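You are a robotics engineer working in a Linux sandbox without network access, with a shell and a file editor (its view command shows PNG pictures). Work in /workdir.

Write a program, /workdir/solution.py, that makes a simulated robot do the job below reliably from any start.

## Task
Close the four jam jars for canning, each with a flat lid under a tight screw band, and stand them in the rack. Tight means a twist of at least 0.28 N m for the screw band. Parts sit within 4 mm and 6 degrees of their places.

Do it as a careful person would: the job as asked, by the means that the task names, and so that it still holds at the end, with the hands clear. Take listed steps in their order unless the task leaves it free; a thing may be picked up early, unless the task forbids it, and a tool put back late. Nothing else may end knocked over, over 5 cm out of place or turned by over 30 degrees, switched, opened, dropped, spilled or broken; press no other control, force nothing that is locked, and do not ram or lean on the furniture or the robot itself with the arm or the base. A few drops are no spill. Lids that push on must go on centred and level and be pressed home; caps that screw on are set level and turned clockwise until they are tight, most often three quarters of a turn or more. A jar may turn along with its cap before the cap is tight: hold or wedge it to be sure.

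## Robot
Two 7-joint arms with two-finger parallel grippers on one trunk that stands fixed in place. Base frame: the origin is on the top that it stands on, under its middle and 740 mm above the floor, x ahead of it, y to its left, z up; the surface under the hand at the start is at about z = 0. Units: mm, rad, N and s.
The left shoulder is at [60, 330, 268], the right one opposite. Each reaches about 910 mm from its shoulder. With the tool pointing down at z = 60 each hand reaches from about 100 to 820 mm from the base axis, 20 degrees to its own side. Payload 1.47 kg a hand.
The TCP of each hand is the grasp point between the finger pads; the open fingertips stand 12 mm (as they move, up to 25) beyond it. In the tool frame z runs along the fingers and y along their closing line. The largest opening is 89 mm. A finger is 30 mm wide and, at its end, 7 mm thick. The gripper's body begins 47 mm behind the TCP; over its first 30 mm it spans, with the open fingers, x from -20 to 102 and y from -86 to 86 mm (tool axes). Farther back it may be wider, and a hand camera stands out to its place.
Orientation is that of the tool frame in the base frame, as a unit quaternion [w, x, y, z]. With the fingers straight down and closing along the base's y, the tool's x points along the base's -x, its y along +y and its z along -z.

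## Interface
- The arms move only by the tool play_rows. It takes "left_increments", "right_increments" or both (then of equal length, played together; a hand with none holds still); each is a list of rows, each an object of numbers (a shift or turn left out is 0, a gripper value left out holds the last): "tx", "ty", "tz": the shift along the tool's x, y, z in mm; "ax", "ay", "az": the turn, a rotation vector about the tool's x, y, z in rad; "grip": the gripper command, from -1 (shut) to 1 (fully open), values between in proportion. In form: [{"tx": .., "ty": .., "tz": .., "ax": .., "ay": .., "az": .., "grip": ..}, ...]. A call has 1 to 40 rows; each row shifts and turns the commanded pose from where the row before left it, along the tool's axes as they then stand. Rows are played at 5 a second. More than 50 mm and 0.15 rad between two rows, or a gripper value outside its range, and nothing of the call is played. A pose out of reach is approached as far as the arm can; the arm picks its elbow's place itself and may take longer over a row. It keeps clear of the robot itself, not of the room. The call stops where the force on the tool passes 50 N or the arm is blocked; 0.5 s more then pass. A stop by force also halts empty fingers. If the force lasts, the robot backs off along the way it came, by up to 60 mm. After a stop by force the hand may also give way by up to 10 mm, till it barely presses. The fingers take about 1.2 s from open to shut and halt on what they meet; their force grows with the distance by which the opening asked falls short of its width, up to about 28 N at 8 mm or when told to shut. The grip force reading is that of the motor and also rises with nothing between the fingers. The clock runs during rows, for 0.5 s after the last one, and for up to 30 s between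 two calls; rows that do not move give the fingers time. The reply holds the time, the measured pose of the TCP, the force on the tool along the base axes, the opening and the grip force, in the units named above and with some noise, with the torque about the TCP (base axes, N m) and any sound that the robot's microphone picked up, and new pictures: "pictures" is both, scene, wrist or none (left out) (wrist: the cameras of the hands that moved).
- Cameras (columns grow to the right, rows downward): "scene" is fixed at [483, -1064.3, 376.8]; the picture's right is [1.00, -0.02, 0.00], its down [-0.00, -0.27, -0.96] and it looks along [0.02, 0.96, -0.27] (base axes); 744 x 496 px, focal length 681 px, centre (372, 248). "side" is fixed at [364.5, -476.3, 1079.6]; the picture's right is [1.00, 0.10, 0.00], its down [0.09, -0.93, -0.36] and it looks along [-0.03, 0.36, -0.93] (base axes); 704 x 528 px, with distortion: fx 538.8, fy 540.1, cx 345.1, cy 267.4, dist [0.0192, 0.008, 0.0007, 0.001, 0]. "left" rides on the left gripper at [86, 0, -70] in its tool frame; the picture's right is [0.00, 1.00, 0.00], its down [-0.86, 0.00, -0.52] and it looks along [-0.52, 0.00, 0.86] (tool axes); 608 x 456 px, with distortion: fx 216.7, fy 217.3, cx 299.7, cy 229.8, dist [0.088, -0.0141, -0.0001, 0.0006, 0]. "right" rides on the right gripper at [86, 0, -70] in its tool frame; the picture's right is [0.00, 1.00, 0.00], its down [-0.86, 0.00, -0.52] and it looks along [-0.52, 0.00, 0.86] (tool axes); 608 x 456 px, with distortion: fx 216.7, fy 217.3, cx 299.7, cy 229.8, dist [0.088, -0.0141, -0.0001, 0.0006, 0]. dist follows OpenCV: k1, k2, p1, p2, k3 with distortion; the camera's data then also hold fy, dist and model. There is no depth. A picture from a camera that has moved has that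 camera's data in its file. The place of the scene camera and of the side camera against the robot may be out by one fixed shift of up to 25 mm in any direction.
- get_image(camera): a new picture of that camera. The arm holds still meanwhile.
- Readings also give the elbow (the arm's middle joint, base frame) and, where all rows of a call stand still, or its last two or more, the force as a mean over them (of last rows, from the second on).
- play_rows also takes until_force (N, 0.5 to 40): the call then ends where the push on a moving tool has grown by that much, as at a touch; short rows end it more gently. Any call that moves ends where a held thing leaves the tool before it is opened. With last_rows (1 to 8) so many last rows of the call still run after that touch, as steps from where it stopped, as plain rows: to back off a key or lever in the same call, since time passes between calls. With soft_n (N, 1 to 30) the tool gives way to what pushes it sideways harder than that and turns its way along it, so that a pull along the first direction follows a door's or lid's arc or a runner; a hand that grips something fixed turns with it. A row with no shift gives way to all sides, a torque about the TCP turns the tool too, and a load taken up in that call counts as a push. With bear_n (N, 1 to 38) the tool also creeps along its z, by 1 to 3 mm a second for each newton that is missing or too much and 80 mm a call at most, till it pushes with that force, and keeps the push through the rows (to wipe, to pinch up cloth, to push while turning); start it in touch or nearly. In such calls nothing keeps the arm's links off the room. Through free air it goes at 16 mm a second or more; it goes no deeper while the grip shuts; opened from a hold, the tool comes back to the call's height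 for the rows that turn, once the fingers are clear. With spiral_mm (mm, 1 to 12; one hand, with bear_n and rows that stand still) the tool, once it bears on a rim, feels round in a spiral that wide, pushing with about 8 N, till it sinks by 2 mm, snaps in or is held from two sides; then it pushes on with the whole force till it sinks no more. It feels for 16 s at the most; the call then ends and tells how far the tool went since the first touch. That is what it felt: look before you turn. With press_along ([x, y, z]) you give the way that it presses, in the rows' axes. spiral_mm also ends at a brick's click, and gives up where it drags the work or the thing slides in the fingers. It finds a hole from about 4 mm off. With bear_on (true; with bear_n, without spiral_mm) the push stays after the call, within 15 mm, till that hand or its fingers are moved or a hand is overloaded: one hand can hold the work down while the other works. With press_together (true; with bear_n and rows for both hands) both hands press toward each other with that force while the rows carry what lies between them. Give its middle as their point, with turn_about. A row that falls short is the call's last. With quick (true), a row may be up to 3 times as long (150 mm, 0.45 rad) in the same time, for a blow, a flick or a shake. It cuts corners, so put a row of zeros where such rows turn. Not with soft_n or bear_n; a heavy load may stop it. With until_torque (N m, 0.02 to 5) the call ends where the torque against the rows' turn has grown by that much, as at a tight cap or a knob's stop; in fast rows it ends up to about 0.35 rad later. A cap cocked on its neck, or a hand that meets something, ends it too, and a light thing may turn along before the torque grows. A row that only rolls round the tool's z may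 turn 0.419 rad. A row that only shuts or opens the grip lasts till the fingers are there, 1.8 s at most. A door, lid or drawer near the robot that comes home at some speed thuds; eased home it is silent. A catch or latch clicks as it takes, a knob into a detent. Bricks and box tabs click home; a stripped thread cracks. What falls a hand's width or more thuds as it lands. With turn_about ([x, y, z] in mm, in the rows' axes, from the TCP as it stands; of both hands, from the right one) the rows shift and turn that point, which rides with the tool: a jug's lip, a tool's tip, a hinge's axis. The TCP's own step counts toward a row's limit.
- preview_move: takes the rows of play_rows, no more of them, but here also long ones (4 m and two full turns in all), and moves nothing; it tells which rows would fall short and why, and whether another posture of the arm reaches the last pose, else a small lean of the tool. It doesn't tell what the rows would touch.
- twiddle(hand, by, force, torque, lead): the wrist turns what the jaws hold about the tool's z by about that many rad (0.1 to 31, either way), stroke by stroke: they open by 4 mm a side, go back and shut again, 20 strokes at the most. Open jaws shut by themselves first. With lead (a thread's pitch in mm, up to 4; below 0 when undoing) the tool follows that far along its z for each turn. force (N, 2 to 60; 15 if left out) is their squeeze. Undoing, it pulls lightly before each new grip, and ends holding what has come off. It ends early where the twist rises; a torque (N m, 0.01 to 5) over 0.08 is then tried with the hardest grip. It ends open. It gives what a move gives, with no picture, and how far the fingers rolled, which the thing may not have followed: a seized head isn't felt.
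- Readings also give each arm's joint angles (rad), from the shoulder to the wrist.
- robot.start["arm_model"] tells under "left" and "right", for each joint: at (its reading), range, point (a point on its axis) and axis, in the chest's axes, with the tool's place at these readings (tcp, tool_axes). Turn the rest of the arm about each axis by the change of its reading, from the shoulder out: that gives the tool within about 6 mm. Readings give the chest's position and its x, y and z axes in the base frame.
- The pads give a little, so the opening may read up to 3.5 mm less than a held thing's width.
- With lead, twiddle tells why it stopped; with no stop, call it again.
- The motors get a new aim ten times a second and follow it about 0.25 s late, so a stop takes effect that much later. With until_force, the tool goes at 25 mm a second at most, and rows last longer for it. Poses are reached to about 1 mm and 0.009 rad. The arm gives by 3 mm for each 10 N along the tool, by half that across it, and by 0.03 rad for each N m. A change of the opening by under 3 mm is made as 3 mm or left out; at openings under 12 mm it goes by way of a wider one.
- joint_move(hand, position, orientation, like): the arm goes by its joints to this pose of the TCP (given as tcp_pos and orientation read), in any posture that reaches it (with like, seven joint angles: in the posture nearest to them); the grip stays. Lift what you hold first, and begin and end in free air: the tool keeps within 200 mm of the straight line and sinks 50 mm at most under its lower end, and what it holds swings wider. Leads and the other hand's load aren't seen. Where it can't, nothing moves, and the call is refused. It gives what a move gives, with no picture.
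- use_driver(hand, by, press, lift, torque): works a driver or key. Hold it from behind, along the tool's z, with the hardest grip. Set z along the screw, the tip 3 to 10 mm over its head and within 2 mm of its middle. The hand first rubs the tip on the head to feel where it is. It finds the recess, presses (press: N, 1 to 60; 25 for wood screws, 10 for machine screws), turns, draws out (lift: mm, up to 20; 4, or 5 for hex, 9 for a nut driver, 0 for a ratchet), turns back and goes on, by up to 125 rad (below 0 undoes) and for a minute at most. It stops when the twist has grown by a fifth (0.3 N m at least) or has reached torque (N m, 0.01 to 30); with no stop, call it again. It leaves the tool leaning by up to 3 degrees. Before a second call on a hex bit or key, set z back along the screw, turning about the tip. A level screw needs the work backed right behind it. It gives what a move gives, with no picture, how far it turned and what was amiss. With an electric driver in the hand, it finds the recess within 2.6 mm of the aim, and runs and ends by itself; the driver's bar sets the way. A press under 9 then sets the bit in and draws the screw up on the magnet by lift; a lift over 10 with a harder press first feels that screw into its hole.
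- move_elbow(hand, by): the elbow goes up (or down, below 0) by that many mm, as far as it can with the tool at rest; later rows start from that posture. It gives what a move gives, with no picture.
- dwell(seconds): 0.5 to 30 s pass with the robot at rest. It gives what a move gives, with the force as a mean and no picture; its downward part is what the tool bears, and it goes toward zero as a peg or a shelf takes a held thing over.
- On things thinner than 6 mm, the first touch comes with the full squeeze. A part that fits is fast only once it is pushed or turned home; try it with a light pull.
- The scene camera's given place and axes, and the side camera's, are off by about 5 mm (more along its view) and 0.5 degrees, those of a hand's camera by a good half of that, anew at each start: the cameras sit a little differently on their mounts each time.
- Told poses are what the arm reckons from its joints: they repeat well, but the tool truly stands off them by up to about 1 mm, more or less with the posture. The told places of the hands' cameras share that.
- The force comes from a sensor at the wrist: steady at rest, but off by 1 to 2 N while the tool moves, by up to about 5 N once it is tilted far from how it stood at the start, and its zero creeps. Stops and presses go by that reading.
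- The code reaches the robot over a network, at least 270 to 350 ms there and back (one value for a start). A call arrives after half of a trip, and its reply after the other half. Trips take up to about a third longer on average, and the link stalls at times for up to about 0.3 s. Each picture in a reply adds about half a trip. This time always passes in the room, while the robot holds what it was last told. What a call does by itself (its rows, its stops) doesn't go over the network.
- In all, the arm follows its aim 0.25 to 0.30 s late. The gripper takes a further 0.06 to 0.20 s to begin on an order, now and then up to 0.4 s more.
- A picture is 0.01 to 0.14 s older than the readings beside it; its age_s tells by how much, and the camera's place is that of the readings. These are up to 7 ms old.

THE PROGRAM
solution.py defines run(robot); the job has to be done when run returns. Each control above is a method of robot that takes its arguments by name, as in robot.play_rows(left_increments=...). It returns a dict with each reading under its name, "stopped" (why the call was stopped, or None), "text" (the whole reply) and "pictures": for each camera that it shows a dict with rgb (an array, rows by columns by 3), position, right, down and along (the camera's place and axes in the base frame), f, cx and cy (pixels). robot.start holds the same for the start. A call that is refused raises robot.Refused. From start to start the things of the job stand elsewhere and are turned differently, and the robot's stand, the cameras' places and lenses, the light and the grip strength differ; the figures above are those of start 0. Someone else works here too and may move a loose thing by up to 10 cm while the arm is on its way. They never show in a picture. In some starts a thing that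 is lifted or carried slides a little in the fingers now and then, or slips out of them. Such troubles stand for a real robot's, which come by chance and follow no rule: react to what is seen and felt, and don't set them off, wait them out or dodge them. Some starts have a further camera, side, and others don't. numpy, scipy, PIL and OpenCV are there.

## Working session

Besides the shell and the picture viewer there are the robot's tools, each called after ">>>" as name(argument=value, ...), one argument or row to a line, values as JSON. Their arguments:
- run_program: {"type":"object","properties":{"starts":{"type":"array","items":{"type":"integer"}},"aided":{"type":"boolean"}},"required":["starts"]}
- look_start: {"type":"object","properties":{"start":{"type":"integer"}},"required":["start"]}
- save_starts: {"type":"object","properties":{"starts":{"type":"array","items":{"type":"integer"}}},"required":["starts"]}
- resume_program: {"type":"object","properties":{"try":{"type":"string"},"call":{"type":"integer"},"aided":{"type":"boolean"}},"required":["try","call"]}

Start 0 reads:
time: 0.0
left_tcp_pos: [383.8, 80.5, 305.0]
left_orientation: [0.001, 0.0, 1.0, 0.0]
left_force: [0.0, 0.0, 0.0]
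left_torque: [0.0, 0.0, 0.0]
left_gripper_width: 88.9
left_grip_force: 0.0
left_joint angles: [0.766, -0.241, -0.098, 2.07, -0.024, 1.309, -2.463]
left_elbow: [50.1, 347.0, 565.2]
right_tcp_pos: [361.5, -289.5, 333.6]
right_orientation: [0.001, 0.0, 1.0, 0.0]
right_force: [0.0, 0.0, 0.0]
right_torque: [0.0, 0.0, 0.0]
right_gripper_width: 88.9
right_grip_force: 0.0
right_joint angles: [1.059, -0.789, -0.606, 2.248, -0.417, 1.583, -2.541]
right_elbow: [-1.1, -499.9, 504.9]
chest position: [0.0, 0.0, 268.0]
chest axes: [[1.0, -0.0002, 0.0], [0.0002, 1.0, 0.0], [0.0, 0.0, 1.0]]
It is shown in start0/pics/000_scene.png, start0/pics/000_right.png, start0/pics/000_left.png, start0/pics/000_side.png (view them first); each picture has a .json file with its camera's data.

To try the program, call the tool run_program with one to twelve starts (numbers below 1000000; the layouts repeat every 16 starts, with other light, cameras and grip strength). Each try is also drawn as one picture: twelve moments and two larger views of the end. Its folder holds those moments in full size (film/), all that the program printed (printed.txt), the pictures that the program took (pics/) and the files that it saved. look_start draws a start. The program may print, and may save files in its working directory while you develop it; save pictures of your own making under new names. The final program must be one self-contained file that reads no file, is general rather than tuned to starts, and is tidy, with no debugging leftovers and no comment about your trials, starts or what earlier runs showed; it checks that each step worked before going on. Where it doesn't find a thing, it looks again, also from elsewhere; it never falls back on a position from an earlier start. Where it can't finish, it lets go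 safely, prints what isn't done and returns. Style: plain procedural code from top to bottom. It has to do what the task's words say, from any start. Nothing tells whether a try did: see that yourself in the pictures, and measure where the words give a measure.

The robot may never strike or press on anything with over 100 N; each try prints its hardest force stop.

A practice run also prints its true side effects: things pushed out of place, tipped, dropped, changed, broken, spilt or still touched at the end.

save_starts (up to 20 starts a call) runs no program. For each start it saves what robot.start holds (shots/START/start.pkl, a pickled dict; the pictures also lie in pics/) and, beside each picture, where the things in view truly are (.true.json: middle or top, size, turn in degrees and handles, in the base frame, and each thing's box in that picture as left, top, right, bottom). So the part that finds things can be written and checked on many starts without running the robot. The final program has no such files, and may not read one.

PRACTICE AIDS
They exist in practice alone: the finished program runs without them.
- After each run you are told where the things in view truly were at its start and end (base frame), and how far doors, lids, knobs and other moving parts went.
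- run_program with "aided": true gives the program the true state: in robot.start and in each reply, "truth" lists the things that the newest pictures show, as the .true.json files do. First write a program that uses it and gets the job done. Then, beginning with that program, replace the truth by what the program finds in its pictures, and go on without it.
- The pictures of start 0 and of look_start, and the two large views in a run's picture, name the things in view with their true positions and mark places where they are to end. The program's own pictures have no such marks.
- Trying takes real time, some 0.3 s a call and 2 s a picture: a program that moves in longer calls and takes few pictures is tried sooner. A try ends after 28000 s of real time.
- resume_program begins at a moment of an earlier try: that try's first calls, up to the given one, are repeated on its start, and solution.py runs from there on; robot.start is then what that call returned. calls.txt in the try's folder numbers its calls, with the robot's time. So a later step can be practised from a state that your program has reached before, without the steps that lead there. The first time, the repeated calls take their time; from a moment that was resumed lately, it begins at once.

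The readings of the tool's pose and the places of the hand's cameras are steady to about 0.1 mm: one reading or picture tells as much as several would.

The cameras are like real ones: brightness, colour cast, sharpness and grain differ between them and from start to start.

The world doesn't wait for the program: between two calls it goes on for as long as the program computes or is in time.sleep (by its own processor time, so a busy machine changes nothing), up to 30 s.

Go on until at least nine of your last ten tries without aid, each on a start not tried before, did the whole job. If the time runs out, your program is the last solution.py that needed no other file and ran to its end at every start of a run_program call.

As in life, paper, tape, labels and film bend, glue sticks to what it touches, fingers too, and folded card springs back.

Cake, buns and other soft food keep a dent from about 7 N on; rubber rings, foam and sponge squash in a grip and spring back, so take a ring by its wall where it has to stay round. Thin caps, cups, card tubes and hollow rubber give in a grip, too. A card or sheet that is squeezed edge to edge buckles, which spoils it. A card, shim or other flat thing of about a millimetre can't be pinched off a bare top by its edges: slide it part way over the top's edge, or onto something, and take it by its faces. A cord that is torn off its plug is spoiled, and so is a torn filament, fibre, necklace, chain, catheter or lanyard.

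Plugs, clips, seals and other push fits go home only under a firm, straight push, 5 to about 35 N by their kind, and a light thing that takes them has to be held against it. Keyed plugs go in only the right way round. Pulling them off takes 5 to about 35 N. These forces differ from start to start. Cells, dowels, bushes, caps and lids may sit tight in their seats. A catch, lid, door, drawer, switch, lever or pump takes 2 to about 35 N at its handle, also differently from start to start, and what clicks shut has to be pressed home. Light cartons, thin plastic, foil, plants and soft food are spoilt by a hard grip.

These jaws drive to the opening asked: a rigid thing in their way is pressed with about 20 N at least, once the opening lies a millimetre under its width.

```bash
cd /workdir; ls -laR . | head -60; cat start0/pics/*.json; nproc; free -g; python3 -c "import cv2, numpy, scipy; print(cv2.__version__, numpy.__version__, scipy.__version__)"
```

```text
.:
total 16
drwxr-xr-x  4 agent agent 4096 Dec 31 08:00 .
drwxr-xr-x 22 root  root  4096 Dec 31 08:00 ..
drwxr-xr-x  2 agent agent 4096 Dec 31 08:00 pics
drwxr-xr-x  3 agent agent 4096 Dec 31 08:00 start0

./pics:
total 8
drwxr-xr-x 2 agent agent 4096 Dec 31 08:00 .
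drwxr-xr-x 4 agent agent 4096 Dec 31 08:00 ..

./start0:
total 12
drwxr-xr-x 3 agent agent 4096 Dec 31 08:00 .
drwxr-xr-x 4 agent agent 4096 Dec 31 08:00 ..
drwxr-xr-x 2 agent agent 4096 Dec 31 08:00 pics

./start0/pics:
total 1936
drwxr-xr-x 2 agent agent   4096 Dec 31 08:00 .
drwxr-xr-x 3 agent agent   4096 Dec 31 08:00 ..
-rw-r--r-- 1 agent agent    270 Jan  1  1970 000_left.json
-rw-r--r-- 1 agent agent 418920 Jan  1  1970 000_left.png
-rw-r--r-- 1 agent agent    272 Jan  1  1970 000_right.json
-rw-r--r-- 1 agent agent 432693 Jan  1  1970 000_right.png
-rw-r--r-- 1 agent agent    197 Jan  1  1970 000_scene.json
-rw-r--r-- 1 agent agent 517763 Jan  1  1970 000_scene.png
-rw-r--r-- 1 agent agent    270 Jan  1  1970 000_side.json
-rw-r--r-- 1 agent agent 577705 Jan  1  1970 000_side.png
{"position": [297.4, 80.8, 374.2], "right": [0.0001, 1.0, -0.0016], "down": [0.8552, 0.0008, 0.5183], "along": [0.5183, -0.0014, -0.8552], "f": 216.7, "cx": 299.7, "cy": 229.8, "fy": 217.3, "dist": [0.088, -0.0141, -0.0001, 0.0006, 0], "model": "radial", "age_s": 0.112}{"position": [275.2, -289.9, 403.6], "right": [0.001, 1.0, -0.0015], "down": [0.8554, -0.0001, 0.5181], "along": [0.5181, -0.0018, -0.8554], "f": 216.7, "cx": 299.7, "cy": 229.8, "fy": 217.3, "dist": [0.088, -0.0141, -0.0001, 0.0006, 0], "model": "radial", "age_s": 0.109}{"position": [483.0, -1064.3, 376.8], "right": [0.9998, -0.0174, 0.0], "down": [-0.0048, -0.2735, -0.9619], "along": [0.0168, 0.9617, -0.2736], "f": 681.4, "cx": 372.0, "cy": 248.0, "age_s": 0.113}{"position": [364.5, -476.3, 1079.6], "right": [0.9953, 0.0966, 0.0], "down": [0.0902, -0.9296, -0.3574], "along": [-0.0345, 0.3557, -0.934], "f": 538.8, "cx": 345.1, "cy": 267.4, "fy": 540.1, "dist": [0.0192, 0.008, 0.0007, 0.001, 0], "model": "radial", "age_s":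 0.091}2
               total        used        free      shared  buff/cache   available
Mem:               3           0           3           0           0           3
Swap:              0           0           0
4.12.0 2.3.5 1.16.1
```

View /workdir/start0/pics/000_scene.png

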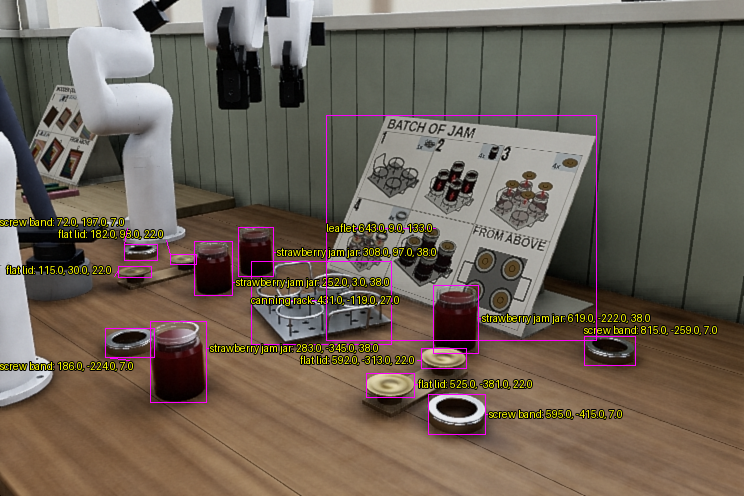

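View /workdir/start0/pics/000_side.png

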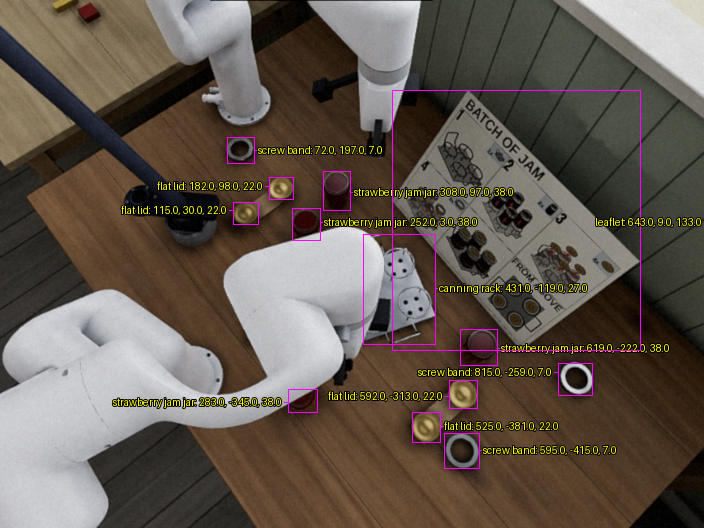

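View /workdir/start0/pics/000_left.png

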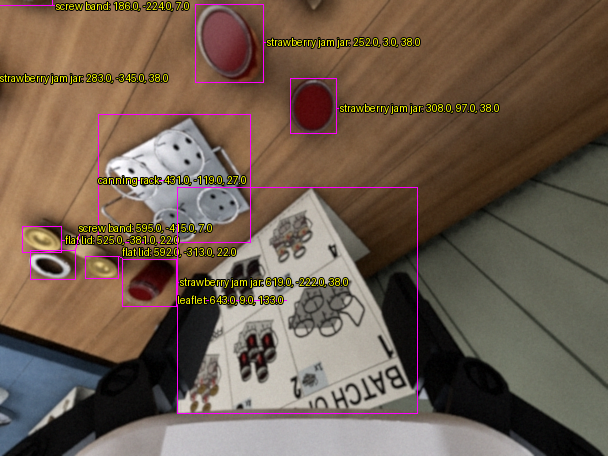

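View /workdir/start0/pics/000_right.png

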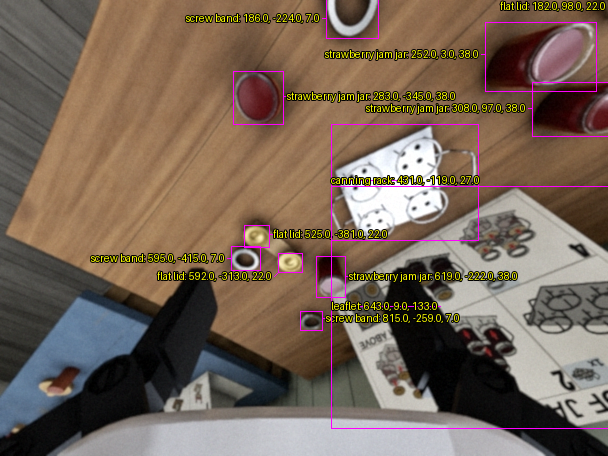

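>>> save_starts(
  starts=[0,1,2,3,4,5,6,7,8,9,10,11,12,13,14,15],
)

```text
shots/0: start.pkl, pics/000_scene.true.json, pics/000_right.true.json, pics/000_left.true.json, pics/000_side.true.json
shots/1: start.pkl, pics/000_scene.true.json, pics/000_right.true.json, pics/000_left.true.json, pics/000_side.true.json
shots/2: start.pkl, pics/000_scene.true.json, pics/000_right.true.json, pics/000_left.true.json, pics/000_side.true.json
shots/3: start.pkl, pics/000_scene.true.json, pics/000_right.true.json, pics/000_left.true.json, pics/000_side.true.json
shots/4: start.pkl, pics/000_scene.true.json, pics/000_right.true.json, pics/000_left.true.json, pics/000_side.true.json
shots/5: start.pkl, pics/000_scene.true.json, pics/000_right.true.json, pics/000_left.true.json, pics/000_side.true.json
shots/6: start.pkl, pics/000_scene.true.json, pics/000_right.true.json, pics/000_left.true.json, pics/000_side.true.json
shots/7: start.pkl, pics/000_scene.true.json, pics/000_right.true.json, pics/000_left.true.json, pics/000_side.true.json
shots/8: start.pkl, pics/000_scene.true.json, pics/000_right.true.json, pics/000_left.true.json, pics/000_side.true.json
shots/9: start.pkl, pics/000_scene.true.json, pics/000_right.true.json, pics/000_left.true.json, pics/000_side.true.json
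shots/10: start.pkl, pics/000_scene.true.json, pics/000_right.true.json, pics/000_left.true.json, pics/000_side.true.json
shots/11: start.pkl, pics/000_scene.true.json, pics/000_right.true.json, pics/000_left.true.json, pics/000_side.true.json
shots/12: start.pkl, pics/000_scene.true.json, pics/000_right.true.json, pics/000_left.true.json, pics/000_side.true.json
shots/13: start.pkl, pics/000_scene.true.json, pics/000_right.true.json, pics/000_left.true.json, pics/000_side.true.json
shots/14: start.pkl, pics/000_scene.true.json, pics/000_right.true.json, pics/000_left.true.json, pics/000_side.true.json
shots/15: start.pkl, pics/000_scene.true.json, pics/000_right.true.json, pics/000_left.true.json, pics/000_side.true.json
```

```bash
cd /workdir; ls -R shots/0; cat shots/0/pics/000_scene.true.json; python3 -c "
import pickle
d=pickle.load(open('shots/0/start.pkl','rb'))
for k,v in d.items():
    if k=='pictures':
        for c,p in v.items():
            print(c,{a:(b if a!='rgb' else b.shape) for a,b in p.items()})
    else: print(k,':',v)
"
```

```text
shots/0:
pics
start.pkl

shots/0/pics:
000_left.json
000_left.png
000_left.true.json
000_right.json
000_right.png
000_right.true.json
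000_scene.json
000_scene.png
000_scene.true.json
000_side.json
000_side.png
000_side.true.json
{"time_s": 0.0, "things": [{"name": "canning rack", "centre": [431.0, -119.0, 27.0], "size": [230.0, 160.0, 53.0], "yaw": 115.0, "tilt": 0, "foot_top_z": [0.0, 53.0], "box": [251, 261, 391, 344]}, {"name": "strawberry jam jar", "centre": [252.0, 3.0, 38.0], "size": [58.0, 58.0, 76.0], "yaw": 153.0, "tilt": 0, "foot_top_z": [0.0, 76.0], "box": [194, 241, 232, 295]}, {"name": "flat lid", "centre": [182.0, 98.0, 22.0], "size": [53.0, 53.0, 5.0], "yaw": -45.0, "tilt": 0, "foot_top_z": [20.0, 25.0], "box": [170, 254, 196, 264]}, {"name": "strawberry jam jar", "centre": [619.0, -222.0, 38.0], "size": [58.0, 58.0, 76.0], "yaw": 120.0, "tilt": 0, "foot_top_z": [0.0, 76.0], "box": [433, 285, 478, 353]}, {"name": "flat lid", "centre": [592.0, -313.0, 22.0], "size": [53.0, 53.0, 5.0], "yaw": -45.0, "tilt": 0, "foot_top_z": [20.0, 25.0], "box": [421, 348, 466, 368]}, {"name": "strawberry jam jar", "centre": [308.0, 97.0, 38.0], "size": [58.0, 58.0, 76.0], "yaw": 130.0, "tilt": 0, "foot_top_z": [0.0, 76.0], "box": [238, 227, 273, 276]}, {"name": "flat lid", "centre": [115.0, 30.0, 22.0], "size": [53.0, 53.0, 5.0], "yaw": -45.0, "tilt": 0, "foot_top_z": [20.0, 25.0], "box": [118, 266, 151, 277]}, {"name": "strawberry jam jar", "centre": [283.0, -345.0, 38.0], "size": [58.0, 58.0, 76.0], "yaw": -98.0, "tilt": 0, "foot_top_z": [0.0, 76.0], "box": [150, 321, 206, 402]}, {"name": "flat lid", "centre": [525.0, -381.0, 22.0], "size": [53.0, 53.0, 5.0], "yaw": -45.0, "tilt": 0, "foot_top_z": [20.0, 25.0], "box": [366, 373, 414, 397]}, {"name": "screw band", "centre": [72.0, 197.0, 7.0], "size": [61.0, 61.0, 14.0], "yaw": 164.0, "tilt": 0, "foot_top_z": [0.0, 15.0], "box": [124, 244, 157, 260]}, {"name":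 "screw band", "centre": [815.0, -259.0, 7.0], "size": [61.0, 61.0, 14.0], "yaw": -96.0, "tilt": 0, "foot_top_z": [0.0, 15.0], "box": [584, 336, 635, 365]}, {"name": "screw band", "centre": [186.0, -224.0, 7.0], "size": [61.0, 61.0, 14.0], "yaw": -51.0, "tilt": 0, "foot_top_z": [0.0, 15.0], "box": [105, 328, 154, 357]}, {"name": "screw band", "centre": [595.0, -415.0, 7.0], "size": [61.0, 61.0, 14.0], "yaw": 139.0, "tilt": 0, "foot_top_z": [0.0, 15.0], "box": [428, 394, 485, 434]}, {"name": "leaflet", "centre": [643.0, 9.0, 133.0], "size": [420.0, 193.0, 265.0], "yaw": -48.0, "tilt": 0, "foot_top_z": [0.0, 265.0], "box": [326, 115, 596, 340]}]}stopped : None
text : time: 0.0
left_tcp_pos: [383.8, 80.5, 305.0]
left_orientation: [0.001, 0.0, 1.0, 0.0]
left_force: [0.0, 0.0, 0.0]
left_torque: [0.0, 0.0, 0.0]
left_gripper_width: 88.9
left_grip_force: 0.0
left_joint angles: [0.766, -0.241, -0.098, 2.07, -0.024, 1.309, -2.463]
left_elbow: [50.1, 347.0, 565.2]
right_tcp_pos: [361.5, -289.5, 333.6]
right_orientation: [0.001, 0.0, 1.0, 0.0]
right_force: [0.0, 0.0, 0.0]
right_torque: [0.0, 0.0, 0.0]
right_gripper_width: 88.9
right_grip_force: 0.0
right_joint angles: [1.059, -0.789, -0.606, 2.248, -0.417, 1.583, -2.541]
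right_elbow: [-1.1, -499.9, 504.9]
chest position: [0.0, 0.0, 268.0]
chest axes: [[1.0, -0.0002, 0.0], [0.0002, 1.0, 0.0], [0.0, 0.0, 1.0]]
time : 0.0
left_tcp_pos : [383.8, 80.5, 305.0]
left_orientation : [0.001, 0.0, 1.0, 0.0]
left_force : [0.0, 0.0, 0.0]
left_torque : [0.0, 0.0, 0.0]
left_gripper_width : 88.9
left_grip_force : 0.0
left_joint angles : [0.766, -0.241, -0.098, 2.07, -0.024, 1.309, -2.463]
left_elbow : [50.1, 347.0, 565.2]
right_tcp_pos : [361.5, -289.5, 333.6]
right_orientation : [0.001, 0.0, 1.0, 0.0]
right_force : [0.0, 0.0, 0.0]
right_torque : [0.0, 0.0, 0.0]
right_gripper_width : 88.9
right_grip_force : 0.0
right_joint angles : [1.059, -0.789, -0.606, 2.248, -0.417, 1.583, -2.541]
right_elbow : [-1.1, -499.9, 504.9]
chest position : [0.0, 0.0, 268.0]
chest axes : [[1.0, -0.0002, 0.0], [0.0002, 1.0, 0.0], [0.0, 0.0, 1.0]]
scene {'position': array([  483. , -1064.3,   376.8]), 'right': array([ 0.9998, -0.0174,  0.    ]), 'down': array([-0.0048, -0.2735, -0.9619]), 'along': array([ 0.0168,  0.9617, -0.2736]), 'f': 681.4, 'cx': 372.0, 'cy': 248.0, 'age_s': 0.113, 'rgb': (496, 744, 3)}
right {'position': array([ 275.2, -289.9,  403.6]), 'right': array([ 0.001 ,  1.    , -0.0015]), 'down': array([ 8.554e-01, -1.000e-04,  5.181e-01]), 'along': array([ 0.5181, -0.0018, -0.8554]), 'f': 216.7, 'cx': 299.7, 'cy': 229.8, 'fy': 217.3, 'dist': array([ 0.088 , -0.0141, -0.0001,  0.0006,  0.    ]), 'model': 'radial', 'age_s': 0.109, 'rgb': (456, 608, 3)}
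left {'position': array([297.4,  80.8, 374.2]), 'right': array([ 1.0e-04,  1.0e+00, -1.6e-03]), 'down': array([8.552e-01, 8.000e-04, 5.183e-01]), 'along': array([ 0.5183, -0.0014, -0.8552]), 'f': 216.7, 'cx': 299.7, 'cy': 229.8, 'fy': 217.3, 'dist': array([ 0.088 , -0.0141, -0.0001,  0.0006,  0.    ]), 'model': 'radial', 'age_s': 0.112, 'rgb': (456, 608, 3)}
side {'position': array([ 364.5, -476.3, 1079.6]), 'right': array([0.9953, 0.0966, 0.    ]), 'down': array([ 0.0902, -0.9296, -0.3574]), 'along': array([-0.0345,  0.3557, -0.934 ]), 'f': 538.8, 'cx': 345.1, 'cy': 267.4, 'fy': 540.1, 'dist': array([0.0192, 0.008 , 0.0007, 0.001 , 0.    ]), 'model': 'radial', 'age_s': 0.091, 'rgb': (528, 704, 3)}
arm_model : {'left': {'at': [0.76637, -0.24033, -0.09739, 2.07066, -0.02443, 1.30935, -2.46266], 'range': [[-3.05433, 3.05433], [-2.02458, 2.05949], [-3.05433, 3.05433], [-0.05236, 3.15905], [-3.05433, 3.05433], [-1.65806, 3.10669], [-3.05433, 3.05433]], 'point': [[60.0, 330.0, 0.0], [60.0, 330.0, 0.0], [9.7, 378.4, 284.6], [49.8, 346.9, 297.1], [324.3, 128.2, 283.7], [324.3, 128.2, 283.7], [383.6, 80.6, 186.7]], 'axis': [[0.0, 0.0, -1.0], [0.6935, 0.7205, 0.0], [0.1715, -0.1651, -0.9713], [0.6221, 0.7826, -0.0232], [-0.7526, 0.606, 0.2577], [0.6272, 0.7788, 0.0005], [-0.001, 0.0001, 1.0]], 'slides': [False, False, False, False, False, False, False], 'tcp': [383.8, 80.5, 36.9], 'tool_axes': [[-1.0, -0.0009, -0.001], [-0.0009, 1.0, -0.0001], [0.001, -0.0001, -1.0]]}, 'right': {'at': [1.06011, -0.78959, -0.60563, 2.24868, -0.41678, 1.58301, -2.5405], 'range': [[-3.05433, 3.05433], [-2.02458, 2.05949], [-3.05433, 3.05433], [-0.05236, 3.15905], [-3.05433, 3.05433], [-1.65806, 3.10669], [-3.05433, 3.05433]], 'point': [[60.0, -330.0, 0.0], [60.0, -330.0, 0.0], [-41.7, -511.5, 206.4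], [-0.7, -499.6, 237.0], [298.7, -332.4, 312.3], [298.7, -332.4, 312.3], [361.5, -289.4, 215.4]], 'axis': [[0.0, 0.0, 1.0], [-0.8724, 0.4887, 0.0], [-0.347, -0.6195, 0.7042], [-0.5213, 0.7515, 0.4042], [0.8249, 0.5652, 0.013], [-0.5652, 0.8249, -0.0006], [0.001, 0.0, -1.0]], 'slides': [False, False, False, False, False, False, False], 'tcp': [361.7, -289.4, 65.6], 'tool_axes': [[-1.0, 0.0004, -0.001], [0.0004, 1.0, 0.0], [0.001, 0.0, -1.0]]}}
```

```bash
cd /workdir; pip list 2>/dev/null; which gcc g++ cc; python3 --version; df -h /workdir /tmp
```

```text
Python 3.13.15
Filesystem      Size  Used Avail Use% Mounted on
/dev/vda        252G  1.4G   80G   2% /
/dev/vda        252G  1.4G   80G   2% /which: no gcc in (/usr/local/sbin:/usr/local/bin:/usr/sbin:/usr/bin:/sbin:/bin)
which: no g++ in (/usr/local/sbin:/usr/local/bin:/usr/sbin:/usr/bin:/sbin:/bin)
which: no cc in (/usr/local/sbin:/usr/local/bin:/usr/sbin:/usr/bin:/sbin:/bin)
```

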